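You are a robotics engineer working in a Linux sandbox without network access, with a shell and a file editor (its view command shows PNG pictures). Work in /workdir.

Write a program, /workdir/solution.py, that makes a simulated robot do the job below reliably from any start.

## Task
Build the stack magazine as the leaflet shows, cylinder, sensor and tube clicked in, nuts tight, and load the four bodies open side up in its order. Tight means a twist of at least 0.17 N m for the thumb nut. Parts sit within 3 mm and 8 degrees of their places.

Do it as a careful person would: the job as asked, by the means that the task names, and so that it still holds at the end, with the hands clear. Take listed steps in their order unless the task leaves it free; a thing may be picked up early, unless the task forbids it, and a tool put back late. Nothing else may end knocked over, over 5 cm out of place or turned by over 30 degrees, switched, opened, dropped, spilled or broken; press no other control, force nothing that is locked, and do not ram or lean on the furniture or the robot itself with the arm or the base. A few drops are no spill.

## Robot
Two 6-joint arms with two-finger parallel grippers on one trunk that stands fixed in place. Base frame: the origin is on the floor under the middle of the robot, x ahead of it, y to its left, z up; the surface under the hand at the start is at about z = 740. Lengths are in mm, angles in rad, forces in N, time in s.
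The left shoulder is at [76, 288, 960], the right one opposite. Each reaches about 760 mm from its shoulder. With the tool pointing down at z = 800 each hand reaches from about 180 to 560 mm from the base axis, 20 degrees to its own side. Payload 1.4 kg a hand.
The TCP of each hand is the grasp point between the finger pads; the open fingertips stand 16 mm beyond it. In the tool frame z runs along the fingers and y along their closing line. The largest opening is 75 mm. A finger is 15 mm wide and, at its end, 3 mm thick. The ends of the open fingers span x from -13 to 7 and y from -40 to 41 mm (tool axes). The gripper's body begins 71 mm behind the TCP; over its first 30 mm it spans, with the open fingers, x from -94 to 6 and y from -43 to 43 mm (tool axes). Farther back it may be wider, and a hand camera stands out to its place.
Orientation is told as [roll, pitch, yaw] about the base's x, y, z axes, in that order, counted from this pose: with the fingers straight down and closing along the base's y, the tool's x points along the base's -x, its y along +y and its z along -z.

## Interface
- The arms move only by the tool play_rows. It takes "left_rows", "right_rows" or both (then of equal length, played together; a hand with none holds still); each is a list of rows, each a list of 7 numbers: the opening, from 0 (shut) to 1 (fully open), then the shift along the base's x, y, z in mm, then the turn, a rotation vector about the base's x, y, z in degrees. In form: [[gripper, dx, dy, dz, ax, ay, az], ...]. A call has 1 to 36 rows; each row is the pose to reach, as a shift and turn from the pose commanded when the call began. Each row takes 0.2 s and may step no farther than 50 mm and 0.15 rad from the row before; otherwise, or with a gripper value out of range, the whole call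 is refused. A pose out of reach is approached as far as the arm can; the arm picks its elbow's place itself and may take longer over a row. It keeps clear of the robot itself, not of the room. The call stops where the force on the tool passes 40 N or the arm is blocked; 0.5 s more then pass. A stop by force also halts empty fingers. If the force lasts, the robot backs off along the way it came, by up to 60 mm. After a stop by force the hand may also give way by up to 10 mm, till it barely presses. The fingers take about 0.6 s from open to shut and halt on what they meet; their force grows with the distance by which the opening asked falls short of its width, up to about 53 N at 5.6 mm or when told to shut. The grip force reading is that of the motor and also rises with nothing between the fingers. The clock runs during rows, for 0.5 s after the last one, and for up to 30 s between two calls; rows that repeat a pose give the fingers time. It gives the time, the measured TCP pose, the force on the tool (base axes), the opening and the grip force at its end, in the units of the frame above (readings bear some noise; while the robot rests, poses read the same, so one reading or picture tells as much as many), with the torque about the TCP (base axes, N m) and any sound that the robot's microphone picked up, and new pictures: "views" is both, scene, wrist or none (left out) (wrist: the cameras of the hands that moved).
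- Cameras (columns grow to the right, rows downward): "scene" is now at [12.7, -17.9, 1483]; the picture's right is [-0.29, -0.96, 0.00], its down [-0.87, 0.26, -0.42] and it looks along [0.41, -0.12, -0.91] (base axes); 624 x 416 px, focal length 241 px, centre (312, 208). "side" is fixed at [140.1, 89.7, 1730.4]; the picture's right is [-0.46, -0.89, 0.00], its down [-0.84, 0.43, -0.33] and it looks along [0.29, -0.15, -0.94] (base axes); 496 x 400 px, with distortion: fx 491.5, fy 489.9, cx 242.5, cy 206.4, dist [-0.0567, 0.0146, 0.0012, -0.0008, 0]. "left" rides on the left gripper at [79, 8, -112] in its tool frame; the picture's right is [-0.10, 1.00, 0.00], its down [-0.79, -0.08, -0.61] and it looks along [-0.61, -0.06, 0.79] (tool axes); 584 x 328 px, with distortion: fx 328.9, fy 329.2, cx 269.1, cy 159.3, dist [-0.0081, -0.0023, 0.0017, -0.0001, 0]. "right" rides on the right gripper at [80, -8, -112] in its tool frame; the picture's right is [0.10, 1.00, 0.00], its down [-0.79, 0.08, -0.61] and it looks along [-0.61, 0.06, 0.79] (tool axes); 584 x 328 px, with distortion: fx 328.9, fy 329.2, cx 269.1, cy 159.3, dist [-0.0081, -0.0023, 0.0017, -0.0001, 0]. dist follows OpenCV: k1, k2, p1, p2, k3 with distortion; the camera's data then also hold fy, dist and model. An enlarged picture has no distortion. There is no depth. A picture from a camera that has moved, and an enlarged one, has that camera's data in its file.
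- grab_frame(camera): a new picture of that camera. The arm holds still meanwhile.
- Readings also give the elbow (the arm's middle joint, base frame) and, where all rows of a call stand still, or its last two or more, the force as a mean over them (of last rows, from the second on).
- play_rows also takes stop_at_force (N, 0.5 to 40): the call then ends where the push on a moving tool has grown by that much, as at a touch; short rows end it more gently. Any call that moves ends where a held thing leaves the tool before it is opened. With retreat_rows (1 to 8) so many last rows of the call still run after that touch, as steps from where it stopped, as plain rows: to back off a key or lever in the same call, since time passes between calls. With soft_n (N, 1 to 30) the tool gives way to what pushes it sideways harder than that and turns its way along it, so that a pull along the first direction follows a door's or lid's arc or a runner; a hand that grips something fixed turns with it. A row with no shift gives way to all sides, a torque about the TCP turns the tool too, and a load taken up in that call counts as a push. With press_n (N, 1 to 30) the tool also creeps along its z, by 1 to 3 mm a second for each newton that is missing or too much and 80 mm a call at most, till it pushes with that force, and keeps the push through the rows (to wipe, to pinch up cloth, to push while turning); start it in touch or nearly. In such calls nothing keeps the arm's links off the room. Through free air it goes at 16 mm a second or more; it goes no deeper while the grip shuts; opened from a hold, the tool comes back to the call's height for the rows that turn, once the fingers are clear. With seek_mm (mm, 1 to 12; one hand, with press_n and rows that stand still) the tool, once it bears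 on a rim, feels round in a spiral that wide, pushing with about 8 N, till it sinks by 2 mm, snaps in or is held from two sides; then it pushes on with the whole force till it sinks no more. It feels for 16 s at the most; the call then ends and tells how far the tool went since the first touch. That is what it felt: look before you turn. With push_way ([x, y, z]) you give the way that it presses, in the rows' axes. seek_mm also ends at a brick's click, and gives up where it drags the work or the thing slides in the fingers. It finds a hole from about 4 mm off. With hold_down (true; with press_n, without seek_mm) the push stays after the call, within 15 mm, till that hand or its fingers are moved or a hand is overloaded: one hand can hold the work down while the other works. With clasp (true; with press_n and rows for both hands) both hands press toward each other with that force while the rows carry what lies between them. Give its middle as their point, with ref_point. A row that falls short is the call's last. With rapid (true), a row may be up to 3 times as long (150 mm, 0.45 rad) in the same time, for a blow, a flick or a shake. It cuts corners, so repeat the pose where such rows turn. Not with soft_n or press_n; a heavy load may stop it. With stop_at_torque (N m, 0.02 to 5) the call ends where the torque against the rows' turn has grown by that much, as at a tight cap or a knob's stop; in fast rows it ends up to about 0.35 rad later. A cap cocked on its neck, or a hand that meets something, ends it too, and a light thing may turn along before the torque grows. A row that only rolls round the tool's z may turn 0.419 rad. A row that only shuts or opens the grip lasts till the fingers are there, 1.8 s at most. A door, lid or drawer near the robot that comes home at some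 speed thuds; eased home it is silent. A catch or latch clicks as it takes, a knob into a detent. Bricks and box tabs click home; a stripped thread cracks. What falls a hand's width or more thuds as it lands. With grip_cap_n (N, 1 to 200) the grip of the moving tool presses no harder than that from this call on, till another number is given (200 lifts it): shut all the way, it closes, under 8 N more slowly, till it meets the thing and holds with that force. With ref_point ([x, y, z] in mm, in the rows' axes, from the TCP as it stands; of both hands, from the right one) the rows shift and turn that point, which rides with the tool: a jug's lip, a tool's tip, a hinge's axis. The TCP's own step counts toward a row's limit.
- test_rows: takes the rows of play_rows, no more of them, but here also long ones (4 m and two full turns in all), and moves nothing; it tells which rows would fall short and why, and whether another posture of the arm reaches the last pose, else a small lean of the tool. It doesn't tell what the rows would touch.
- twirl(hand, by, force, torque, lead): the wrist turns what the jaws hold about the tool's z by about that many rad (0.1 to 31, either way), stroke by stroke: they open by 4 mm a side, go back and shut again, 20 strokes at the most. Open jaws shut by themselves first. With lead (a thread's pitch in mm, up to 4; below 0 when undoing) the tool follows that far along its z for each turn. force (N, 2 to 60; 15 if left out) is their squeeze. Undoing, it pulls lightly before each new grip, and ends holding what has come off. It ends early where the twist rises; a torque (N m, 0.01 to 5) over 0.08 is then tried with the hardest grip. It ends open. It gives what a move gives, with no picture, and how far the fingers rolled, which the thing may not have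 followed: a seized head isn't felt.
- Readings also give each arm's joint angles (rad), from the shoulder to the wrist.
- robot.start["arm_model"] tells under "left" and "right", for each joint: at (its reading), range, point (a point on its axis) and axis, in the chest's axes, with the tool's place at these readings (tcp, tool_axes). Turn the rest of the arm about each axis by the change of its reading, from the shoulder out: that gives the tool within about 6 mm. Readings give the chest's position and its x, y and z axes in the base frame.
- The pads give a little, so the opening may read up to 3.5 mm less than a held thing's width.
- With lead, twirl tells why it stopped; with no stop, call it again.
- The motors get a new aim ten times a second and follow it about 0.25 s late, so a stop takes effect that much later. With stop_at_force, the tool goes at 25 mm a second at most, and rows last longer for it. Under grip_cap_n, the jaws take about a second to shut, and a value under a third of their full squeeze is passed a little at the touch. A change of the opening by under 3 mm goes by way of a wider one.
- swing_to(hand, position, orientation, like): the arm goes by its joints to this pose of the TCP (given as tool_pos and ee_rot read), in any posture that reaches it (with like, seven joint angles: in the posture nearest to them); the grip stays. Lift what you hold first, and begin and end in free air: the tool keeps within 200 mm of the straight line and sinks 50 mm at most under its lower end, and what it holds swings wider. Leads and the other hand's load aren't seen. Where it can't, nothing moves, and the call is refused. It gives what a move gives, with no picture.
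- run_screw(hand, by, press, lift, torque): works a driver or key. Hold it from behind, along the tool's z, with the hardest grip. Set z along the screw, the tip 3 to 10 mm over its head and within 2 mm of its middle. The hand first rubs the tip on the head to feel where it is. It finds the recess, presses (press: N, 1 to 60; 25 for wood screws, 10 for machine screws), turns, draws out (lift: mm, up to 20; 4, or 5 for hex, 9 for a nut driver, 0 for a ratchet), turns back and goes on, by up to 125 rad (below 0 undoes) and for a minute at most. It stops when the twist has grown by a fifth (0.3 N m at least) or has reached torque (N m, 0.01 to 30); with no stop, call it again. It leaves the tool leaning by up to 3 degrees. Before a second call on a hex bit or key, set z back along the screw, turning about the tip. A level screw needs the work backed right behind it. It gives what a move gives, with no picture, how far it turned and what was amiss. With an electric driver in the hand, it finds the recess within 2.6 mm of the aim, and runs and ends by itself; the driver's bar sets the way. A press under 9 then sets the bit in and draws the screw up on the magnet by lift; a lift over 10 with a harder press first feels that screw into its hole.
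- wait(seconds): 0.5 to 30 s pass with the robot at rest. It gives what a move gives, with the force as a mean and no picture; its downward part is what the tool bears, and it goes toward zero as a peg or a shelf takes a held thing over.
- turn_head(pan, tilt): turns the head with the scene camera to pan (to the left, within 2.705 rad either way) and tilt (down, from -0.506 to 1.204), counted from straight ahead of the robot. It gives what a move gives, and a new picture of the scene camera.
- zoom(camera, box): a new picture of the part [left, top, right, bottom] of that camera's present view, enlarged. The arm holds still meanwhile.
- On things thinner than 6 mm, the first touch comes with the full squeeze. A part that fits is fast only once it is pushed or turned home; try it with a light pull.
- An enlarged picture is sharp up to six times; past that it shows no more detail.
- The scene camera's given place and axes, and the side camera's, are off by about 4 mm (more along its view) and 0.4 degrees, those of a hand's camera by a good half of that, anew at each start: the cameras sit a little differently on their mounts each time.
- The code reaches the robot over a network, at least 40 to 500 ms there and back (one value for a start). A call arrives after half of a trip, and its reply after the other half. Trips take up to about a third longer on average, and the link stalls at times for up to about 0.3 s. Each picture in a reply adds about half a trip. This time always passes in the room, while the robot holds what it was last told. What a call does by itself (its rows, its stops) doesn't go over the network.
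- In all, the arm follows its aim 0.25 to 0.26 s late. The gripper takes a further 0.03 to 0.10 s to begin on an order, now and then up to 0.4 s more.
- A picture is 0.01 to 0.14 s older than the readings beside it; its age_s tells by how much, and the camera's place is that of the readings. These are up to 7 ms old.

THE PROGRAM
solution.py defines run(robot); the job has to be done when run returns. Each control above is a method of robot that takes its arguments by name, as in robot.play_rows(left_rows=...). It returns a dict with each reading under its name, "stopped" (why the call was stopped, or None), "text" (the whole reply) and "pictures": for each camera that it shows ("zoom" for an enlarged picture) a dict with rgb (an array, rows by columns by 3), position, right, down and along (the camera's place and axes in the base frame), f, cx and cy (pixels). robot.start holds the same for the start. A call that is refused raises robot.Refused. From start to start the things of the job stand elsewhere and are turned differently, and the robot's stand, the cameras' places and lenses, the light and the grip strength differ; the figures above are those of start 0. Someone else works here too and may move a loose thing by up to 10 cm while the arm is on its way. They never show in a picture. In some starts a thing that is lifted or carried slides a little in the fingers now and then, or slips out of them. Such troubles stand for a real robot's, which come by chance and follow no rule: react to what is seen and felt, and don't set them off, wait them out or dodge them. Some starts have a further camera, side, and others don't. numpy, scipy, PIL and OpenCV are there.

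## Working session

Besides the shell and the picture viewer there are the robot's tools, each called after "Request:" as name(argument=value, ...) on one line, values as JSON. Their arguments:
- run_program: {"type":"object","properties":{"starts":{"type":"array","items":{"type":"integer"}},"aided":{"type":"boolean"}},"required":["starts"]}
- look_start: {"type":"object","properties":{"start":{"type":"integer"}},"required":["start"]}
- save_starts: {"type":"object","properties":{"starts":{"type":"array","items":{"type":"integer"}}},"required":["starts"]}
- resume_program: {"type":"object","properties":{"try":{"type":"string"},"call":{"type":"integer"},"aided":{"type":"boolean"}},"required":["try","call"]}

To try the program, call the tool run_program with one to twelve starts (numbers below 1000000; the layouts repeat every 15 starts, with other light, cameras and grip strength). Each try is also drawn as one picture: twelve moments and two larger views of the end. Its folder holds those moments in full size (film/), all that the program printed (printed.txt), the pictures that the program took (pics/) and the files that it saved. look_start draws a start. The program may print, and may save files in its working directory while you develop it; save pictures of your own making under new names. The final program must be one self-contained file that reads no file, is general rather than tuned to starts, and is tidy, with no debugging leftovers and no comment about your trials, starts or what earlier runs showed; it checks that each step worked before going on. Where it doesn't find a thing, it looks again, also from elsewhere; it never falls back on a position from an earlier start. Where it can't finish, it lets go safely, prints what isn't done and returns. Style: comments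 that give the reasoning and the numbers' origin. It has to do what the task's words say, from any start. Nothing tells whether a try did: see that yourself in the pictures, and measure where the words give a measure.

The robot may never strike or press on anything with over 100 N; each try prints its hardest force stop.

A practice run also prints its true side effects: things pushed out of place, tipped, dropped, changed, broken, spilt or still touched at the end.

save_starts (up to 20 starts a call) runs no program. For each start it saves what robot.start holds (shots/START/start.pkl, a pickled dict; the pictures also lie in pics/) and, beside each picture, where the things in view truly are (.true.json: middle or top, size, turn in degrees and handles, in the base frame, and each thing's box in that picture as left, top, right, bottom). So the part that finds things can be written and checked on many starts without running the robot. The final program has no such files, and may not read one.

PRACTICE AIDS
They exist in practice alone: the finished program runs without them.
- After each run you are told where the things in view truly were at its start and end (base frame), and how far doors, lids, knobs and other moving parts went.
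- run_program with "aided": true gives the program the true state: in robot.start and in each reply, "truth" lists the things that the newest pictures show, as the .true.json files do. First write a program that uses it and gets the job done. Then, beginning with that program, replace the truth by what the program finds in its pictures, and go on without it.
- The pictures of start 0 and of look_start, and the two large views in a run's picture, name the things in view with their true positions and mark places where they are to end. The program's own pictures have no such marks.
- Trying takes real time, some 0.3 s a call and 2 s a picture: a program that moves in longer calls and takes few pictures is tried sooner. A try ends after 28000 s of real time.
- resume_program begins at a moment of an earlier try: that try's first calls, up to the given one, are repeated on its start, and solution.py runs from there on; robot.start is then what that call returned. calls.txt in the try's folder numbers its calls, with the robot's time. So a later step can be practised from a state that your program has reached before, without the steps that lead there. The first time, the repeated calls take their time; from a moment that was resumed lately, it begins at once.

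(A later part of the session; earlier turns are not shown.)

```bash
cd /workdir; cat src/70_robot.py src/75_cell.py src/85_hands.py
```

```text
# ---------------------------------------------------------------------------
# The robot: cameras that measure, and arms that go where the belief says they truly are.
# ---------------------------------------------------------------------------

class Camera:
    """A camera whose true place differs from its reading by unknowns of the belief."""

    def __init__(self, cell, name):
        self.cell, self.name, self.belief = cell, name, cell.belief
        self.view = View(cell.robot.start["pictures"][name])  # the newest whole picture

    def frame(self):
        self.view = View(self.cell.robot.grab_frame(camera=self.name)["pictures"][self.name])
        return self.view

    def close_up(self, points, margin):
        """An enlarged picture of these points in the camera's frame, and margin mm round them."""
        pixels = self.view.project(points) + 0.5
        size = self.view.size
        span = np.ptp(pixels, axis=0) + 2 * margin * self.view.f / points[:, 2].mean()
        span = size * np.clip((span / size).max(), 1 / 6, 1)  # past six times there is no more detail
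        corner = np.clip((pixels.min(0) + pixels.max(0) - span) / 2, 0, size - span)
        box = [float(v) for v in (*corner, *(corner + span))]
        return View(self.cell.robot.zoom(camera=self.name, box=box)["pictures"]["zoom"])

    def fit(self, views, thing, reach=1.0, start=None):
        """Fits a thing where the belief expects it, searching reach times as far as it may be off."""
        eye, eye_slopes = self.eye(views[0])
        guess = inv(eye) @ thing.place
        slopes = adjoint(inv(thing.place)) @ (thing.slopes() - eye_slopes)
        cov = slopes @ self.belief.cov @ slopes.T + spread(0.15, 0.1 * DEG)
        others = self.cell.items(without=thing, near=(eye[:3, 3], thing))
        others = [(shape, inv(thing.place) @ place) for shape, place in others]
        fit = Fit(views, thing.shape, guess, cov,
                  lambda place: [(shape, place @ p) for shape, p in others] + self.own_items(), start)
        fit.slopes, fit.expected, fit.thing = slopes, cov, thing
        doubt = reach * (3 * np.sqrt(np.linalg.eigvalsh(cov[:3, :3]).max()) + 2)
        if doubt > 4:
            fit.search(doubt * views[0].f[0] / max(guess[2, 3], 60))
        return fit.refine([width for width in (4, 2.5, 1.5, 0.8, 0.4) if width < max(2, doubt / 3)])

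    def believe(self, fit):
        def miss():
            return pose_step(inv(fit.thing.place) @ self.eye(fit.views[0])[0] @ fit.place)

        self.belief.absorb(fit.slopes, fit.expected, fit.cov, miss)


class Head(Camera):
    def __init__(self, cell):
        super().__init__(cell, "scene")
        self.block = self.belief.add((4, 4, 7, 0.4 * DEG, 0.4 * DEG, 0.4 * DEG))  # as the task tells

    def eye(self, view):
        """The camera's true pose, and how it moves in the room with each unknown."""
        eye = view.pose @ step_pose(self.belief.mean[self.block])
        slopes = np.zeros((6, len(self.belief.mean)))
        slopes[:, self.block] = adjoint(eye)
        return eye, slopes

    def own_items(self):
        return []


class Arm(Camera):
    """An arm with its hand and camera.

    Its readings miss the truth by up to 6 degrees. A zero error and a slight gain error in each
    joint and a shift of its foot explain that but for a rest of about 0.6 mm and 0.15 degrees,
    which changes slowly as it moves.
    """

    MIDDLE = np.array([0, 0.6, 1.4, 1.0, 0, 0])  # a usual posture, from which the gain errors count
    REST = np.array([0.6, 0.6, 0.6, 0.15 * DEG, 0.15 * DEG, 0.15 * DEG])

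    def __init__(self, cell, hand):
        super().__init__(cell, hand)
        self.zeros, self.gains, self.foot, self.rest = map(
            self.belief.add, ([2 * DEG] * 6, [0.008] * 6, [8.0] * 3, self.REST))
        self.take(cell.robot.start)
        start, model = cell.robot.start, cell.robot.start["arm_model"][hand]
        tool = (pose(start["chest position"], np.transpose(start["chest axes"]))
                @ pose(model["tcp"], np.transpose(model["tool_axes"])))
        self.given_mount = self.mount = step_pose(pose_step(inv(tool) @ self.view.pose))
        self.opening = FULL_OPENING  # as ordered
        self.held = self.grip = None  # the thing in the fingers, and its pose in the tool's frame

    def take(self, reply):
        self.reply = reply
        axes = Rotation.from_euler("xyz", reply[self.name + "_ee_rot"]).as_matrix() @ DOWN
        self.reading = pose(reply[self.name + "_tool_pos"], axes)
        self.width = reply[self.name + "_gripper_width"]

    def true(self, reading):
        angles, points, axes = posture(self.name, reading)
        mean = self.belief.mean
        tool = bend(reading, points, axes, mean[self.zeros] + mean[self.gains] * (angles - self.MIDDLE))
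        return shifted(tool, mean[self.foot]) @ step_pose(mean[self.rest])

    def reading_for(self, tool):
        reading = tool
        for _ in range(4):
            reading = reading @ inv(self.true(reading)) @ tool
        return reading

    @property
    def tool(self):
        return self.true(self.reading)

    def eye(self, view):
        """The camera's true pose, and how it moves in the room with each unknown."""
        reading = view.pose @ inv(self.given_mount)
        tool = self.true(reading)
        angles = posture(self.name, reading)[0]
        _, points, axes = posture(self.name, shifted(tool, -self.belief.mean[self.foot]))
        slopes = np.zeros((6, len(self.belief.mean)))
        slopes[:, self.zeros] = np.c_[np.cross(points + self.belief.mean[self.foot], axes), axes].T
        slopes[:, self.gains] = slopes[:, self.zeros] * (angles - self.MIDDLE)
        slopes[:3, self.foot] = np.eye(3)
        slopes[:, self.rest] = adjoint(tool)
        return tool @ self.mount, slopes

    def own_items(self, held=True):
        items = [(cached_hand(round(self.width)), inv(self.mount))]
        if held and self.held:
            items.append((self.held.shape, inv(self.mount) @ self.grip))
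        return items

    def find_fingers(self):
        """Measures where the camera sits on the hand, by the outline of the open fingers."""
        cov = adjoint(self.given_mount) @ spread((2, 2, 3), 0.25 * DEG) @ adjoint(self.given_mount).T
        fit = Fit([self.view], hand_shape(FULL_OPENING), inv(self.given_mount), cov)
        fit.search(20).refine([2, 1, 0.6, 0.4])
        if fit.support > 0.65:
            self.mount = inv(fit.place)
        return fit.support > 0.65

    def look_at_held(self, views, doubt=1.0):
        """Measures how the held thing lies in the fingers. The pads centre it and square it."""
        cov = spread(np.multiply((1, 0.3, 1), doubt), np.multiply((0.5, 1.5, 0.5), doubt * DEG))
        cov = adjoint(inv(self.grip)) @ cov @ adjoint(inv(self.grip)).T
        fit = Fit(views, self.held.shape, inv(self.mount) @ self.grip, cov, lambda _: self.own_items(False))
        return fit.search((2 + 2 * doubt) * views[0].f[0] / 140).refine([1.5, 0.8, 0.4, 0.25])

    def slack(self, tools):
        """How far (rad) the tightest joint is from its end; below zero the pose is out of reach."""
        tools = np.array(tools)
        tools[..., :3, 3] -= self.belief.mean[self.foot]
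        angles = posture(self.name, tools)[0]
        bent = angles[..., 2] - FOREARM_BEND
        angles = angles - self.belief.mean[self.zeros]
        room = np.minimum(angles - JOINT_LOW, JOINT_HIGH - angles).min(-1)
        # The last of the stretching gains little reach, so it counts less.
        return np.minimum(room, 0.4 * np.minimum(bent, angles[..., 2] - FOREARM_BEND))

    def call(self, control, **arguments):
        before = self.reading
        reply = getattr(self.cell.robot, control)(**arguments)
        for arm in self.cell.arms:
            arm.take(reply)
        step = pose_step(inv(before) @ self.reading)
        kept = np.exp(-0.01 - norm(step[:3]) / 150 - norm(step[3:]) / 0.6)
        self.belief.fade(self.rest, kept, self.REST * np.sqrt(1 - kept ** 2))
        if self.name in reply.get("pictures", {}):
            self.view = View(reply["pictures"][self.name])
            self.reading = self.view.pose @ inv(self.given_mount)  # steadier than the tool's own reading
        return reply

    def play(self, steps, **options):
        """Plays rows, each a shift and a rotation vector."""
        rows = [[float(v) for v in (self.opening / FULL_OPENING, *step[:3], *step[3:] / DEG)] for step in steps]
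        return self.call("play_rows", **{self.name + "_rows": rows}, **options)

    def play_poses(self, readings, origin, **options):
        """Goes from the reading origin through the others."""
        reply = self.play([np.r_[p[:3, 3] - origin[:3, 3], rotvec(p @ inv(origin))] for p in readings], **options)
        if reply["stopped"] or norm((self.reading - readings[-1])[:3, 3]) > 20:
            raise Trouble(f"the {self.name} arm was held up ({reply['stopped'] or 'short of its goal'})")

    def follow(self, path, pace=30.0, look=False, **options):
        """Moves along true poses at up to pace mm a row, easing in and out."""
        path = [self.reading] + [self.reading_for(tool) for tool in path]
        steps = [pose_step(inv(a) @ b) for a, b in zip(path, path[1:])]
        # Rows may turn by 0.15 rad, so 0.1 rad counts as much as 30 mm.
        marks = np.cumsum([0] + [max(norm(s[:3]), 300 * norm(s[3:]), 1e-3) for s in steps])
        count = int(np.ceil(marks[-1] / pace)) + 2 * (marks[-1] > 10)
        speeds = np.minimum(np.minimum(np.arange(count) + 1, count - np.arange(count)), 3)
        poses = []
        for mark in np.cumsum(speeds) / speeds.sum() * marks[-1]:
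            k = min(np.searchsorted(marks, mark), len(steps))
            poses.append(between(path[k - 1], path[k], (mark - marks[k - 1]) / (marks[k] - marks[k - 1])))
        origin = path[0]
        while poses:
            batch, poses = poses[:28], poses[28:]  # under half a turn in one call
            if poses or not look:
                self.play_poses(batch, origin, **options)
            else:  # one more row lets it come to rest for the picture
                self.play_poses(batch + batch[-1:], origin, views="wrist", **options)
            origin = batch[-1]

    def settle(self, tool, height=8.0):
        """Comes down on a pose from that height, and takes a picture.

        A joint that reverses jumps by up to 2 mm at the tool. Ever slower, and with every joint
        turning the same way each time, the arm ends within about 0.3 mm of its last miss.
        """
        goal = self.reading_for(tool)
        top = self.reading_for(shifted(tool, height * EZ))
        angles, points, axes = posture(self.name, top)
        way = np.where(posture(self.name, goal)[0] > angles, -1, 1)
        top = bend(top, points, axes, way * np.array([0.3, 0, 0, 0, 0.5, 0.5]) * DEG)
        poses = [between(goal, top, share) for share in (1, 1, 0.7, 0.5, 0.35, 0.25, 0.15, 0.1, 0.05, 0)]
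        self.play_poses([between(self.reading, top, 0.5)] + poses, self.reading, views="wrist")

    def press(self, force, seconds, **options):
        """Pushes straight down; tells whether anything clicked."""
        tool = self.tool
        way = unit((self.reading_for(shifted(tool, -5 * EZ)) - self.reading)[:3, 3])
        reply = self.play(np.zeros((round(seconds / 0.2), 6)), press_n=force, push_way=way.tolist(), **options)
        return "snap" in reply.get("heard", "")

    def open(self, opening, **options):
        self.opening = min(opening, FULL_OPENING)
        return self.play(np.zeros((2, 6)), **options)

    def raised(self, tool, height, least=0.04):
        """The pose that much higher, drawn back toward the shoulder if the reach is too short."""
        tool = shifted(tool, height * EZ)
        back = unit((SHOULDERS[self.name] - tool[:3, 3]) * [1, 1, 0])
        options = [shifted(tool, back * k) for k in range(0, 200, 5)]
        slack = self.slack(options)
        return options[np.argmax(slack >= min(least, slack.max()))]

    def vantage(self, point, roll, height):
        """A pose above a point, or as near to that as the arm gets, with the hand rolled so far."""
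        out = unit((point - SHOULDERS[self.name]) * [1, 1, 0])
        axes = rot(np.arctan2(out[1], out[0]) * EZ) @ rot(-15 * DEG * EY) @ rot(roll * EZ) @ DOWN
        return self.raised(pose(point - 10 * out, axes), height, 0.15)

    def sweep(self, a, b):
        """Poses from a to b with all joints turning evenly, so that each of them is in reach."""
        a, b = self.reading_for(a), self.reading_for(b)
        angles, points, axes = posture(self.name, a)
        turns = posture(self.name, b)[0] - angles
        shares = np.linspace(0, 1, int(np.abs(turns).max() / 0.06) + 2)
        return [self.true(bend(a, points, axes, share * turns)) for share in shares[:-1]] + [self.true(b)]

    def travel(self, goal, **options):
        """Goes up, across and down to goal, by the lowest way that is well clear of everything."""
        relief = self.cell.relief(without=self.held)
        points = np.vstack(cached_points(round(max(self.opening, self.width))))
        if self.held:
            points = np.r_[points, apply(self.grip, self.held.shape.corners)]
        groups = ((), (), points)
        ends = self.tool, goal
        lifts = [np.clip(8 - relief.clearance(end, groups), 0, 250) for end in ends]
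        tops = [end[2, 3] + lift for end, lift in zip(ends, lifts)]
        for level in range(int(min(tops)), 1100, 15):
            a, b = (self.raised(end, max(top, level) - end[2, 3]) for end, top in zip(ends, tops))
            across = self.sweep(a, b)
            if relief.clearance(across, groups).min() > 3:
                return self.follow(across + [goal], **options)
        raise Trouble(f"the {self.name} arm finds no free way")


@functools.lru_cache(None)
def cached_hand(opening):
    return hand_shape(opening)


@functools.lru_cache(None)
def cached_points(opening):
    return hand_points(opening)


class Cell:
    """The robot and all that it knows of its table."""

    def __init__(self, robot):
        self.robot, self.belief = robot, Belief()
        self.head = Head(self)
        self.arms = [Arm(self, hand) for hand in HANDS]
        self.things, self.seats = [], []
        self.base = self.table_front = self.wall = None
        self.fixtures = []  # shapes and poses of what must not be touched

    def loose(self, name=None):
        """The parts (of that name) that are still to be fitted."""
        return [t for t in self.things if t is not self.base and not t.host and name in (None, t.name)]

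    def items(self, without=None, near=None):
        """Shapes and poses of the things that aren't held; with near = (eye, thing), only of
        those that may hide that thing or show right behind it."""
        held = [arm.held for arm in self.arms]
        things = [t for t in self.things if t is not without and t not in held]
        if near:
            eye, target = near[0], near[1].place[:3, 3]
            line = target + np.outer(np.linspace(-0.1, 0.2, 7), eye - target)
            things = [t for t in things if np.linalg.norm((line - t.place[:3, 3])[:, :2], axis=1).min()
                      < t.kind.radius + near[1].kind.radius + 10]
        return [(t.shape, t.place) for t in things]

    def relief(self, without=None):
        return Relief(self.items(without) + self.fixtures)


# ---------------------------------------------------------------------------
# Handling: take a thing, put it down, fit it in.
# ---------------------------------------------------------------------------

def gap(a, b):
    """The shift (mm) and the turn (rad) between two poses."""
    step = pose_step(inv(a) @ b)
    return norm(step[:3]), norm(step[3:])


def sight(arm, thing):
    """Measures a thing in the hand's newest picture; a second try allows that it was nudged."""
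    for _ in range(2):
        fit = arm.fit([arm.view], thing)
        if fit.support > 0.4:
            arm.believe(fit)
            return
        thing.doubt(6, 5 * DEG)
    raise Trouble(f"the {thing.name} isn't where it was expected")


def take(arm, thing, hold, width):
    """Closes the fingers on a thing, with the tool at hold in the thing's frame."""
    planned = thing.place
    top = apply(planned, thing.shape.corners)[:, 2].max()
    arm.opening = min(width + ROOM_TO_TAKE, FULL_OPENING)
    arm.travel(arm.raised(planned @ hold, max(top - (planned @ hold)[2, 3] + 28, 30)), look=True)
    sight(arm, thing)
    arm.follow([shifted(thing.place @ hold, 25 * EZ), thing.place @ hold], pace=12, look=True)
    for attempt in range(4):
        sight(arm, thing)
        miss = pose_step(inv(arm.tool) @ thing.place @ hold)
        if norm(miss[:3] / (1.5, 2, 1.2)) < 1 + attempt / 3 and norm(miss[3:]) < 2.5 * DEG:
            break
        arm.settle(thing.place @ hold)
    else:
        raise Trouble(f"the fingers don't get round the {thing.name}")
    arm.open(0)
    if not width - 4.5 < arm.width < width + 2:
        arm.open(width + ROOM_TO_TAKE)
        raise Trouble(f"the fingers didn't close squarely on the {thing.name}")
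    # Closing centres the thing between the pads and squares it with them.
    arm.held, arm.grip = thing, step_pose(miss * [1, 0, 1, 0, 1, 0]) @ inv(hold)


def check_grip(arm):
    """Measures the held thing in a close picture; a second try allows that it has slid."""
    points = apply(inv(arm.mount) @ arm.grip, arm.held.shape.corners)
    views = [arm.close_up(points, 8)]
    for doubt in (1, 5):
        fit = arm.look_at_held(views, doubt)
        if fit.support > 0.4:
            arm.grip = arm.mount @ fit.place
            return
    raise Trouble(f"the {arm.held.name} doesn't lie in the fingers as it should")


def leave(arm, height):
    """Lets go, rises by height and takes a picture."""
    arm.open(arm.width + 1 + ROOM_TO_LEAVE)
    arm.held = None
    arm.follow([arm.raised(arm.tool, height)], pace=15, look=True)


def put(arm, goal):
    """Sets the held thing down on the table."""
    thing = arm.held
    arm.travel(arm.raised(goal @ inv(arm.grip), 20), look=True)
    check_grip(arm)
    tool = goal @ inv(arm.grip)
    arm.follow([shifted(tool, 12 * EZ), shifted(tool, -0.7 * EZ)], pace=5)
    thing.lay(shifted(goal, ((arm.tool @ arm.grip) - goal)[:3, 3] * [1, 1, 0]), 1.5, 2 * DEG)
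    leave(arm, 30)
    sight(arm, thing)


def offset(place, goal, points):
    """How far the worst of these points of a thing at place lies beside its goal."""
    return np.linalg.norm((apply(place, points) - apply(goal, points))[:, :2], axis=1).max()


def line_up(arm, base, seat, points, play):
    """Brings the held thing to seat, in the base's frame, till its points are within play."""
    for attempt in range(6):
        arm.settle(base.place @ seat @ inv(arm.grip))
        sight(arm, base)
        if offset(arm.tool @ arm.grip, base.place @ seat, points) < play * (1 + attempt / 5):
            return
    raise Trouble(f"the {arm.held.name} can't be lined up")


def drag(move):
    """Pulls the base along by a post; of a long way, only the first 100 mm."""
    arm, base = move.arm, move.thing
    path = move.path if len(move.path) < 9 else move.path[:6]
    take(arm, base, move.hold, move.width)
    arm.held = None  # it stays on the table
    tools = [place @ inv(path[0]) @ arm.tool for place in path[1:]]
    # The soft arm trails its aim by 9 mm under the base's friction.
    lead = 9 * unit((tools[-1] - arm.tool)[:3, 3])
    arm.follow(tools + [shifted(tools[-1], lead)], pace=8)
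    arm.play([np.r_[-lead, 0, 0, 0]])
    base.lay(path[-1], 5, 5 * DEG)
    leave(arm, 70)
    sight(arm, base)
```

```bash
cd /workdir; cat src/80_plan.py dev/shim.py dev/common.py dev/ins.py dev/e4.py tools/build.sh tools/lib.py tools/resume.py tools/front.json
```

```text
# ---------------------------------------------------------------------------
# Planning: which hand takes a part, how, and by way of which spot on the table.
# ---------------------------------------------------------------------------

PAD = np.array([-1.0, 0.0, 10.0])  # the point of the pads that takes hold, 6 mm from their end
ROOM_TO_TAKE, ROOM_TO_LEAVE = 14.0, 8.0  # how much wider than the part the fingers stand
LEAST_SLACK = 0.05  # rad
STOP_COST = 3.0  # setting a part down on the way counts as much as leaning by 40 degrees twice


class Grips:
    """Ways to hold a part: the tool's poses in the part's frame, each with a width and a cost.

    The hand may lean about its closing line, which is what gives it the reach for far things, and
    take hold a little higher to clear what is beneath. up is the upward direction in the part's
    frame where it is taken; where it is left upright, the hand leans by lean at most.
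    """

    def __init__(self, holds, up=EZ, lean=55 * DEG, rises=(0, 1.5, 3, 4.5)):
        tools, widths, costs = [], [], []
        for (point, axis, width, cost), way, angle in itertools.product(holds, (1, -1), range(-55, 56, 5)):
            y = way * axis
            z = rot(angle * DEG * y) @ -EZ
            if abs(angle) * DEG > lean or up @ z > -np.cos(56 * DEG) or abs(up @ y) > 0.2:
                continue
            axes = np.c_[np.cross(y, z), y, z]
            for rise in rises:
                tools.append(pose(point + rise * unit(up + EZ) - axes @ PAD, axes))
                widths.append(width)
                costs.append(cost + rise / 10)
        self.tools, self.widths, self.costs = np.reshape(tools, (-1, 4, 4)), np.array(widths), np.array(costs)

    def rate(self, arm, places, hover, relief=None, room=0.0):
        """The cost of each grip at each of the part's places: infinite if out of reach or blocked."""
        tools = np.asarray(places)[..., None, :, :] @ self.tools
        slack = np.minimum(arm.slack(tools), arm.slack(pose(hover * EZ) @ tools) + 0.02)
        lean = np.arccos(np.clip(-tools[..., 2, 2], -1, 1))
        costs = np.where(slack > LEAST_SLACK, (lean / (35 * DEG)) ** 2 + 0.06 / np.maximum(slack, 0.01), np.inf)
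        for width in set(self.widths) if relief else ():
            chosen = np.isfinite(costs) & (self.widths == width)
            if chosen.any():
                clear = relief.clearance(tools[chosen], cached_points(min(width + room, FULL_OPENING))) >= 0
                costs[chosen] += np.where(clear, 0, np.inf)
        return costs


class Move:
    """One hand takes a thing with the tool at hold (in the thing's frame) and leaves it at goal."""

    def __init__(self, arm, thing, hold, width, goal, cost):
        self.arm, self.thing, self.hold, self.width, self.goal, self.cost = arm, thing, hold, width, goal, cost
        self.path = [thing.place, goal]


def cheapest(moves):
    return min(filter(None, moves), key=lambda move: move.cost, default=None)


def alike(thing):
    """The poses that a thing may be said to have, all with the same side up."""
    places = thing.place @ thing.kind.spins
    return places[np.linalg.norm(places[:, 2, :3] - places[0, 2, :3], axis=1) < 0.1]


def plan_move(cell, thing, goal, seat=None):
    """The best move of a thing to goal, which is that seat's place or one on the table; or None."""
    here, there = alike(thing), goal @ thing.kind.spins
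    up = here[0, 2, :3]
    grips = Grips(seat.holds, up, seat.lean) if seat else Grips(thing.kind.holds, up)
    reliefs = cell.relief(), cell.relief(without=thing)
    hover, room = (seat.depth + 15, ROOM_TO_LEAVE) if seat else (35, ROOM_TO_TAKE)
    best = None
    for arm in cell.arms if len(grips.tools) else ():
        take = grips.rate(arm, here, 35, reliefs[0], ROOM_TO_TAKE)
        leave = grips.rate(arm, there, hover, reliefs[1], room)
        costs = take.min(0) + leave.min(0) + grips.costs
        k = costs.argmin()
        if costs[k] < (best.cost if best else np.inf):
            spin = inv(thing.place) @ here[take[:, k].argmin()]
            best = Move(arm, thing, spin @ grips.tools[k], grips.widths[k],
                        there[leave[:, k].argmin()] @ inv(spin), costs[k])
    return best


def free_places(cell, thing, lane):
    """Upright poses on the table, by spot and turn, and how much room each leaves round the thing."""
    spots = itertools.product(np.arange(cell.table_front + 25, 570, 25), np.arange(-420, cell.wall - 100, 30))
    places = np.array([flat_pose(x, y, TABLE_Z, 0) for x, y in spots])[:, None] @ KINDS["nut"].spins
    rim = apply(places, thing.shape.corners[::3].tolist() + [(0, 0, 0)])
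    ground = Shape(1000)
    if lane is not None:
        ground.prism(lane, TABLE_Z, TABLE_Z + 1, "table")
    room = Relief(cell.items(without=thing) + cell.fixtures + [(ground, pose())]).distance(rim).min(-1)
    room[rim[..., 0].min(-1) < cell.table_front + 15] = 0
    return places[room.max(1) > 20], room[room.max(1) > 20]


def plan_stop(cell, thing, goal, seat, lane=None):
    """The best move of a thing to a free spot, from where it is to go on to goal; or None."""
    places, room = free_places(cell, thing, lane)
    here = alike(thing)
    first = Grips(thing.kind.holds, here[0, 2, :3], rises=(1.5, 4.5))
    second = Grips(seat.holds, EZ, seat.lean, rises=(0,))
    legs, relief = np.full((2, *room.shape), np.inf), cell.relief()
    for arm in cell.arms if len(first.tools) else ():
        take = first.rate(arm, here, 35, relief, ROOM_TO_TAKE).min(0) + first.costs
        leave = second.rate(arm, goal @ thing.kind.spins, seat.depth + 15).min(0) + second.costs
        for leg, grips, end in zip(legs, (first, second), (take, leave)):
            if np.isfinite(end).any():
                np.minimum(leg, (grips.rate(arm, places, 35) + end).min(-1), out=leg)
    # Turns that leave the thing the same needn't be the same for both legs.
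    legs = legs.reshape(2, len(places), len(thing.kind.spins), -1).min(2)
    places, room = places[:, :legs.shape[2]], room[:, :legs.shape[2]]
    # Where one stop won't do, the thing comes nearer to the ground that both hands share.
    nearer = 4 * STOP_COST + np.linalg.norm(places[..., :2, 3] - (cell.table_front, 0), axis=-1) / 50
    costs = legs[0] + np.minimum(legs[1], nearer) + np.where(room > 20, (35 / np.maximum(room, 1)) ** 2, np.inf)
    for k in np.argsort(costs, axis=None)[:12]:
        move = np.isfinite(costs.flat[k]) and plan_move(cell, thing, places.reshape(-1, 4, 4)[k])
        if move:
            move.cost = costs.flat[k] + STOP_COST
            return move
    return None


def lane_of(move):
    """The outline of the ground that a thing and the hand's low parts sweep along a move's path."""
    hand = apply(move.hold, np.vstack(cached_points(move.width + ROOM_TO_TAKE)))
    points = apply(move.path, np.r_[move.thing.shape.corners, hand]).reshape(-1, 3)
    return outline_of(points[points[:, 2] < TABLE_Z + 65])


def in_lane(cell, move):
    """The parts that are in the way of that move, the nearest to the robot first."""
    lane, now = lane_of(move), outline_of(move.thing.corners)
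    things = [t for t in cell.loose() if t is not move.thing
              and beside(lane, t.corners) < min(18, beside(now, t.corners) - 1)]
    return sorted(things, key=lambda t: t.place[0, 3])


def plan_aside(cell, move, base_place):
    """A move of one of the parts that are in another move's way."""
    for thing in in_lane(cell, move):
        seat = next(seat for seat in cell.seats if seat.name == thing.name and not seat.part)
        aside = plan_stop(cell, thing, base_place @ seat.pose, seat, lane_of(move))
        if aside:
            return aside
    raise Trouble(f"no hand can get at the {move.thing.name}")


def plan_step(cell, seat):
    """The next move toward filling a seat, and whether it ends there."""
    goal, things = cell.base.place @ seat.pose, cell.loose(seat.name)
    direct = cheapest(plan_move(cell, thing, goal, seat) for thing in things)
    if direct and direct.cost < STOP_COST + 1.5:
        return direct, True
    move = cheapest([direct] + [plan_stop(cell, thing, goal, seat) for thing in things])
    if move:
        return move, move is direct
    # Neighbours are in the way of the grip that would be the best without them.
    wishes = []
    for thing, arm in itertools.product(things, cell.arms):
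        here = alike(thing)
        grips = Grips(thing.kind.holds, here[0, 2, :3])
        relief = Relief([(t.shape, t.place) for t in cell.things if t is thing or t not in cell.loose()] + cell.fixtures)
        costs = grips.rate(arm, here, 35, relief, ROOM_TO_TAKE) + grips.costs
        wishes += [Move(arm, thing, inv(thing.place) @ here[j] @ grips.tools[k], grips.widths[k], thing.place, costs[j, k])
                   for j, k in np.argwhere(np.isfinite(costs))]
    if not wishes:
        raise Trouble(f"the {seat.name} is out of reach")
    return plan_aside(cell, cheapest(wishes), cell.base.place), False


def nut_slack(cell, places):
    """How well the studs can be reached from straight above, with the base at each of these places."""
    rolls = KINDS["nut"].spins @ pose(axes=DOWN)
    slack = [[arm.slack(places[:, None] @ pose((*stud, STUD_TOP + 20)) @ rolls) for arm in cell.arms] for stud in STUDS]
    return np.sort(slack)[..., -10].max(1).min(0)  # over more than half a turn of the hand


def towed(place, post, way):
    """The base's pose after one post has been pulled by way; it swings in behind like a trailer.

    Its friction against turning acts as if it stood on a ring of 45 mm radius.
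    """
    lever = place[:3, :3] @ (*post, 0)
    angle = wrap(np.arctan2(lever[1], lever[0]) - np.arctan2(way[1], way[0]))
    left = 2 * np.arctan(np.tan(angle / 2) * np.exp(-norm(way) * norm(post) / (45 ** 2 + norm(post) ** 2)))
    return shifted(place, lever + way) @ flat_pose(0, 0, 0, left - angle) @ pose((-post[0], -post[1], 0))


def efforts_at(cell, places):
    """What each part costs with the base at each of these places: as it lies now, and set aside."""
    efforts = {}
    for seat in (seat for seat in cell.seats if not seat.part):
        grips = Grips(seat.holds, EZ, seat.lean, rises=(0,))
        goals = (places @ seat.pose)[:, None] @ KINDS[seat.name].spins
        leave = np.array([grips.rate(arm, goals, seat.depth + 15).min(1) + grips.costs for arm in cell.arms])
        for thing in [t for t in cell.loose(seat.name) if t not in efforts][:1]:
            take = np.array([grips.rate(arm, alike(thing), 35).min(0) for arm in cell.arms])
            stop = leave.min((0, 2)) + STOP_COST + 1
            efforts[thing] = np.minimum((take[:, None] + leave).min((0, 2)), stop), stop
    return efforts


def plan_drag(cell):
    """The drag that brings the base to where the job takes the least effort; None if it may stay."""
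    base = cell.base
    post = min(STUDS, key=lambda post: apply(base.place, (*post, 0))[0])
    ways = np.array([(0, 0, 0), *itertools.product(range(-260, 21, 12), range(-300, 301, 15), [0])], float)
    ways = ways[ways @ base.place[:3, :3] @ (*post, 0) >= 0]  # a trailer can't be pushed
    places = np.array([towed(base.place, post, way) for way in ways])
    corners, fixtures = apply(places, base.shape.corners), Relief(cell.fixtures)
    room = np.minimum(corners[..., 0].min(1) - cell.table_front, fixtures.distance(corners).min(1) - 60)
    # Less is asked of the place where it stands than of one to aim at, as a drag ends a little off.
    spare = np.where(ways.any(1), 1, 0)
    good = (room > -20 + 22 * spare) & (nut_slack(cell, places) > 0.08 + 0.05 * spare)
    ways, places = ways[good], places[good]
    efforts = efforts_at(cell, places)
    moves = [Move(None, base, None, 0, base.place, sum(e[0][0] for e in efforts.values()) - 2)] if good[0] else []
    grips = Grips([hold for hold in base.kind.holds if hold[0][:2] == post], rises=(0,))
    relief = Relief([(t.shape, t.place) for t in cell.things if t not in cell.loose()] + cell.fixtures)
    for arm in cell.arms:
        costs = grips.rate(arm, base.place, 35, relief, ROOM_TO_TAKE) + grips.rate(arm, places, 35)
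        for k in np.flatnonzero(np.isfinite(costs.min(1)) & ways.any(1)):
            move = Move(arm, base, grips.tools[costs[k].argmin()], 16, places[k], costs[k].min())
            count = int(norm(ways[k]) / 20) + 1
            move.path = [towed(base.place, post, ways[k] * step / count) for step in range(count + 1)]
            aside = in_lane(cell, move)
            move.cost += norm(ways[k]) / 100 + sum(e[t in aside][k] for t, e in efforts.items())
            room = fixtures.distance(apply(move.path, base.shape.corners)).min(1)
            if room.min() > min(35, room[0] - 3):  # its far corner swings out toward the leaflet
                moves.append(move)
    if not moves or cheapest(moves).cost == np.inf:
        raise Trouble("there is no way to bring the base within reach")
    return cheapest(moves) if cheapest(moves).arm else None


# ======================= development shim (not part of the final program) =======================
import pickle, time, traceback
np.set_printoptions(suppress=True, precision=2, linewidth=170)
NAMES={'magazine base':'base','pusher block':'pusher','tube bridge':'bridge','feed cylinder':'cylinder','light sensor':'sensor','thumb nut':'nut','stack tube':'tube','wide-bore cylinder body':'body'}
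class Shim:
    def __init__(s,robot):
        s.r=robot; s.start=robot.start; s.Refused=robot.Refused; s.log=[]; s.truth=robot.start.get('truth'); s.t=0; s.n=RESUME[0] if RESUME else 0; s.marks={}
    def __getattr__(s,name):
        def f(**k):
            r=getattr(s.r,name)(**k); s.n+=1
            s.log.append((name,k,r)); s.t=r.get('t',s.t)
            if r.get('truth'): s.truth=r['truth']
            return r
        return f
    def save(s,extra=None): pickle.dump((s.start,s.log,s.marks),open("log.pkl","wb"))
def tpose(t): return flat_pose(t['centre'][0],t['centre'][1],t['foot_top_z'][0],t['yaw']*DEG)
def true_of(cell,thing,place=None):
    place=thing.place if place is None else place
    c=[t for t in cell.robot.truth or [] if NAMES.get(t['name'])==thing.name.split()[-1]]
    return min(c,key=lambda t:norm(np.subtract(t['centre'],place[:3,3]))) if c else None
def fmt(p): return f'{p[:3,3]} yaw {yaw_of(p)/DEG:.1f} tilt {tilt_of(p)/DEG:.1f}'
def tfmt(t): return t and f"{t['centre'][:2]} z{t['foot_top_z']} yaw {t['yaw']} tilt {t['tilt']}"
def stepf(p): s=pose_step(p); return f'{s[:3]} {s[3:]/DEG}'
def status(arm,tag=''):
    r=arm.reply; h=arm.name
    print(f"[{arm.cell.robot.n} t={r['t']}] {tag} {h} tool {arm.tool[:3,3]} F {r[h+'_wrist_force']} M {r[h+'_moment']} w {r[h+'_gripper_width']} gf {r[h+'_gripper_force']} stop {r['stopped']}",
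          {k:v for k,v in r.items() if 'joints allow' not in k and not k.startswith(('left_','right_','chest','head','pictures','text','truth','stopped')) and k!='t'})
def truth_survey(cell):
    cell.robot.turn_head(pan=0.0,tilt=1.0); v=cell.head.frame()
    for t in cell.robot.truth:
        if t['name'] in NAMES:
            n=NAMES[t['name']]
            if n=='body':
                c=v.sample(v.project(apply(inv(v.pose),[[np.add(t['centre'],(-14,0,5))]])))[0,0]
                n=min(BODY_COLOURS,key=lambda k:norm(unit(np.array(COLOURS[k]))-unit(c)))+' body'
            th=Thing(cell.belief,n,tpose(t)); th.lay(tpose(t),3,3*DEG); cell.things.append(th)
        else:
            s=Shape(50)
            for k in range(8): s.box((-215,215),(-100+k*193/8,100),(0,265*(k+1)/8),'white')
            cell.fixtures.append((s,tpose(t)))
    s=Shape(500); s.box((0,1100),(425,800),(0,900),'white'); cell.fixtures.append((s,pose((0,0,740))))
    print([t.name for t in cell.things])
import io,base64,zlib
RESUME=None
class _P(pickle.Pickler):
    def persistent_id(s,o):
        if isinstance(o,Shim): return ('robot',)
        if isinstance(o,View): return ('view',)
        if isinstance(o,dict) and 'pictures' in o: return ('reply',)
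        if isinstance(o,type) and globals().get(o.__name__) is o: return ('cls',o.__name__)
        if isinstance(o,(Kind,Shape)):
            for n,k in KINDS.items():
                if o is k: return ('kind',n)
                if o is k.shape: return ('shape',n)
def _loads(b,robot):
    class U(pickle.Unpickler):
        def persistent_load(s,p):
            return {'robot':lambda:robot,'view':lambda:None,'reply':lambda:None,'cls':lambda:globals()[p[1]],'kind':lambda:KINDS[p[1]],'shape':lambda:KINDS[p[1]].shape}[p[0]]()
    return U(io.BytesIO(b)).load()
def checkpoint(cell,tag,obj=None):
    f=io.BytesIO(); _P(f).dump((cell,obj)); cell.robot.marks[tag]=(cell.robot.n,f.getvalue()); print(f'## checkpoint {tag} call {cell.robot.n} t={cell.robot.t}')
def restore(robot):
    n,b=RESUME; cell,obj=_loads(zlib.decompress(base64.b64decode(b)),robot)
    for a in cell.arms: a.take(robot.start)
    for c in cell.arms+[cell.head]: c.frame()
    return cell,obj
def run(robot):
    robot=Shim(robot)
    try: main(robot)
    except Exception: print(traceback.format_exc()[-1200:])
    robot.save()
PARKS={'left':pose((230,315,980),DOWN),'right':pose((200,-400,980),rot(-35*DEG*EZ)@DOWN)}
def park(arm):
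    if gap(arm.tool,PARKS[arm.name])[0]>40: arm.travel(PARKS[arm.name])
def begin(robot,front,left):
    cell=Cell(robot)
    for arm in cell.arms: print('fingers',arm.find_fingers(),stepf(inv(arm.given_mount)@arm.mount))
    for arm in cell.arms: arm.follow(arm.sweep(arm.tool,PARKS[arm.name]))
    truth_survey(cell); cell.base=cell.things[0]; cell.table_front=front; cell.wall=left; cell.seats=seats_for(['purple','yellow','teal','purple']); return cell
def solo(arm):
    for a in arm.cell.arms:
        if a is not arm: park(a)
def d(m): return f"{m.thing.name}:{m.arm.name[0]} lean {tilt_of(m.goal@m.hold@pose(axes=DOWN))/DEG:.0f} w{m.width} cost {m.cost:.1f} to {m.goal[:2,3]} {yaw_of(m.goal)/DEG:.0f}"
def relocate(m):
    print('== relocate',d(m)); solo(m.arm); take(m.arm,m.thing,m.hold,m.width); put(m.arm,m.goal); print('   put',fmt(m.thing.place),'|',tfmt(true_of(m.arm.cell,m.thing)))
_fit=Camera.fit
def fit(self,views,thing,*a,**k):
    t0=time.process_time(); f=_fit(self,views,thing,*a,**k)
    print(f'    [{self.cell.robot.n}] fit {self.name} {thing.name} sup {f.support:.2f} len {f.length:.0f} innov {stepf(inv(f.guess)@f.place)}')
    return f
Camera.fit=fit
_lah=Arm.look_at_held
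def lah(self,views,doubt=1.0):
    f=_lah(self,views,doubt); print(f'    [{self.cell.robot.n}] held {self.held.name} doubt {doubt} sup {f.support:.2f} len {f.length:.0f} change {stepf(self.mount@f.place@inv(self.grip))} sd {np.sqrt(np.diag(f.cov))[:3]}'); return f
Arm.look_at_held=lah
def named(cell,n): return [t for t in cell.things if t.name==n and not t.host][0]
def calibrate(cell):
    base=cell.things[0]
    for arm in cell.arms:
        for roll,lean,h in ((0,.3,150),(1.2,.2,130),(-1.2,.2,130)):
            arm.travel(arm.vantage(base.place[:3,3],roll,h),look=True); sight(arm,base)
        park(arm)
def bring(cell,thing,seat,depth,points,lean=20,play=0.5):
    base=cell.things[0]
    mv=plan_move(cell,thing,base.place@seat,[h for h in thing.kind.holds if h[3]<1],depth+15,lean*DEG)
    print('=====',thing.name,mv and (mv.arm.name,mv.width,mv.cost,tilt_of(mv.hold@pose(axes=DOWN))/DEG,stepf(mv.hold)))
    arm=mv.arm; seat=inv(base.place)@mv.goal
    for a in cell.arms:
        if a is not arm and abs(a.tool[1,3])<300 or a is not arm and a.tool[0,3]>260: park(a)
    take(arm,thing,mv.hold,mv.width); status(arm,'took')
    arm.travel(shifted(base.place@seat,(depth+12)*EZ)@inv(arm.grip),look=True); check_grip(arm); sight(arm,base)
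    line_up(arm,base,shifted(seat,(depth+2.5)*EZ),points,play)
    return arm,seat
def now(cell,arm,seat): return stepf(pose(axes=seat[:3,:3])@inv(cell.things[0].place@seat)@arm.tool@arm.grip@pose(axes=seat[:3,:3].T))
def insert(cell,name,seat,depth,points,force,lean=20,play=0.5):
    thing=named(cell,name); arm,seat=bring(cell,thing,seat,depth,points,lean,play)
    print('lined',now(cell,arm,seat)); checkpoint(cell,name+' lined',(arm,thing,seat))
    z=arm.tool
    arm.follow([shifted(z,-6*EZ)],pace=1.5); print('down',now(cell,arm,seat)); status(arm)
    if name.endswith('body'): 
        arm.follow([shifted(z,-(depth+2.5)*EZ)],pace=3); print('down',now(cell,arm,seat)); status(arm)
    else:
        c=arm.press(6,2.4); print('press6',c,now(cell,arm,seat)); status(arm)
        if (inv(cell.things[0].place@seat)@arm.tool@arm.grip)[2,3]>depth-2:
            c=arm.press(10,1,seek_mm=3); print('seek',now(cell,arm,seat)); status(arm); print(arm.reply['text'][:600])
        for f in force:
            if not c: c=arm.press(f,1.6); print('press',f,c,now(cell,arm,seat)); status(arm)
    return arm,thing,seat
def done(cell,arm,thing,seat):
    base=cell.things[0]; thing.host,thing.seat=base,seat; base.doubt(1,.5*DEG)
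    leave(arm,45); sight(arm,base); f=arm.fit([arm.view],thing)
    print('TRUE',tfmt(true_of(cell,thing)),'believed',fmt(thing.place),'base',tfmt(true_of(cell,base)))
    checkpoint(cell,thing.name+' done')
def fill(cell,seat,force=(10,15,22)):
    while True:
        m,end=plan_step(cell,seat)
        if end: break
        relocate(m)
    print('=====',d(m)); arm,thing,base=m.arm,m.thing,cell.base; solo(arm); S=inv(base.place)@m.goal
    take(arm,thing,m.hold,m.width); status(arm,'took')
    arm.travel(shifted(base.place@S,(seat.depth+12)*EZ)@inv(arm.grip),look=True); check_grip(arm); sight(arm,base)
    line_up(arm,base,shifted(S,(seat.depth+2.5)*EZ),thing.shape.corners*[1,1,0]*(len(thing.kind.spins)<3),seat.play)
    print('lined',now(cell,arm,S)); checkpoint(cell,seat.name+' lined',(arm,thing,S,seat))
    if seat.name=='nut': return
    z=arm.tool
    arm.follow([shifted(z,-6*EZ)],pace=1.5); print('down',now(cell,arm,S)); status(arm)
    c=arm.press(6,2.4); print('press6',c,now(cell,arm,S)); status(arm)
    if (inv(base.place@S)@arm.tool@arm.grip)[2,3]>seat.depth-2:
        c=arm.press(10,1,seek_mm=3); print('seek',now(cell,arm,S)); status(arm); print(arm.reply['text'][:600])
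    for f in force:
        if not c: c=arm.press(f,1.6); print('press',f,c,now(cell,arm,S)); status(arm)
    seat.part=thing; done(cell,arm,thing,S)
def main(robot):
    cell,_=restore(robot)
    while (mv:=plan_drag(cell)):
        print('drag',d(mv))
        while in_lane(cell,mv): relocate(plan_aside(cell,mv,mv.goal))
        checkpoint(cell,'cleared',mv); solo(mv.arm)
        drag(mv); print('dragged',fmt(cell.base.place),'|',tfmt(true_of(cell,cell.base))); checkpoint(cell,'dragged')
    fill(cell,cell.seats[0],()); fill(cell,cell.seats[1]); fill(cell,cell.seats[2]); fill(cell,cell.seats[3],()); fill(cell,cell.seats[4])
#!/bin/sh
# build.sh [extra files] -> solution.py
cd /workdir; cat src/[0-9]*.py "$@" > solution.py; python3 -m py_compile solution.py
import glob,os,pickle,sys
import numpy as np
np.set_printoptions(suppress=True,precision=2,linewidth=170)
_src=''.join(open(f).read() for f in sorted(glob.glob('/workdir/src/[0-9]*.py')))
exec(compile(_src,'solution_all','exec'))
open('/tmp/solution_all.py','w').write(_src)
def loadlog(n):
    return pickle.load(open(glob.glob(f'/workdir/runs/{n:03d}_*/log.pkl')[0],'rb'))
def bright(rgb,g=0.6): return ((np.clip(rgb,0,255)/255.)**g*255).astype('u1')[...,::-1].copy()
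def draw(view,items,sc=2,g=0.6,crop=False,others=()):
    im=cv2.resize(bright(view.rgb,g),None,fx=sc,fy=sc,interpolation=cv2.INTER_CUBIC); allp=[]
    for k,(sh,pl) in enumerate(items):
        p=Probes(view,sh,pl,[it for j,it in enumerate(items) if j!=k]+list(others))
        for u,s in zip(p.pixels,p.signed):
            c=(u+0.5)*sc-0.5
            cv2.circle(im,(int(c[0]*16),int(c[1]*16)),14,(0,0,255) if s else (0,200,0),-1,cv2.LINE_AA,4)
        allp.append(p.pixels)
    if crop:
        a=np.concatenate(allp)
        if len(a):
            lo=np.maximum((a.min(0)-15)*sc,0).astype(int); hi=((a.max(0)+15)*sc).astype(int)
            im=im[lo[1]:hi[1],lo[0]:hi[0]]
    return im
def tile(ims,cols,f='/tmp/a.png',w=None):
    if w: ims=[cv2.resize(i,None,fx=min(w[0]/i.shape[1],w[1]/i.shape[0]),fy=min(w[0]/i.shape[1],w[1]/i.shape[0]),interpolation=cv2.INTER_AREA) for i in ims]
    W=max(i.shape[1] for i in ims); H=max(i.shape[0] for i in ims)
    M=np.zeros((H*((len(ims)+cols-1)//cols),W*cols,3),'u1')
    for k,i in enumerate(ims): M[k//cols*H:k//cols*H+i.shape[0],k%cols*W:k%cols*W+i.shape[1]]=i
    cv2.imwrite(f,M)
def truth_pose(t):
    return flat_pose(t['centre'][0],t['centre'][1],t['foot_top_z'][0],t['yaw']*DEG)
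import sys,glob,pickle,zlib,base64
n,tag=int(sys.argv[1]),sys.argv[2]
d=glob.glob(f'/workdir/runs/{n:03d}_*')[0]
m=pickle.load(open(d+'/log.pkl','rb'))[2]
if tag not in m: print({k:v[0] for k,v in m.items()}); sys.exit(1)
c,b=m[tag]; open('/workdir/dev/state.py','w').write(f'RESUME=({c},{base64.b64encode(zlib.compress(b))!r})\n'); print(d,'call',c)
{"0": [242.0, 500.0], "1": [240.0, 508.0], "2": [242.0, 444.0], "3": [290.0, 444.0], "4": [340.0, 494.0], "5": [238.0, 434.0], "6": [345, 446.0], "7": [240, 436.0], "8": [238.0, 436.0], "9": [346.0, 496.0], "10": [240.0, 490.0], "11": [290, 500.0], "12": [238.0, 452.0], "13": [290, 484.0], "14": [240, 450]}
```

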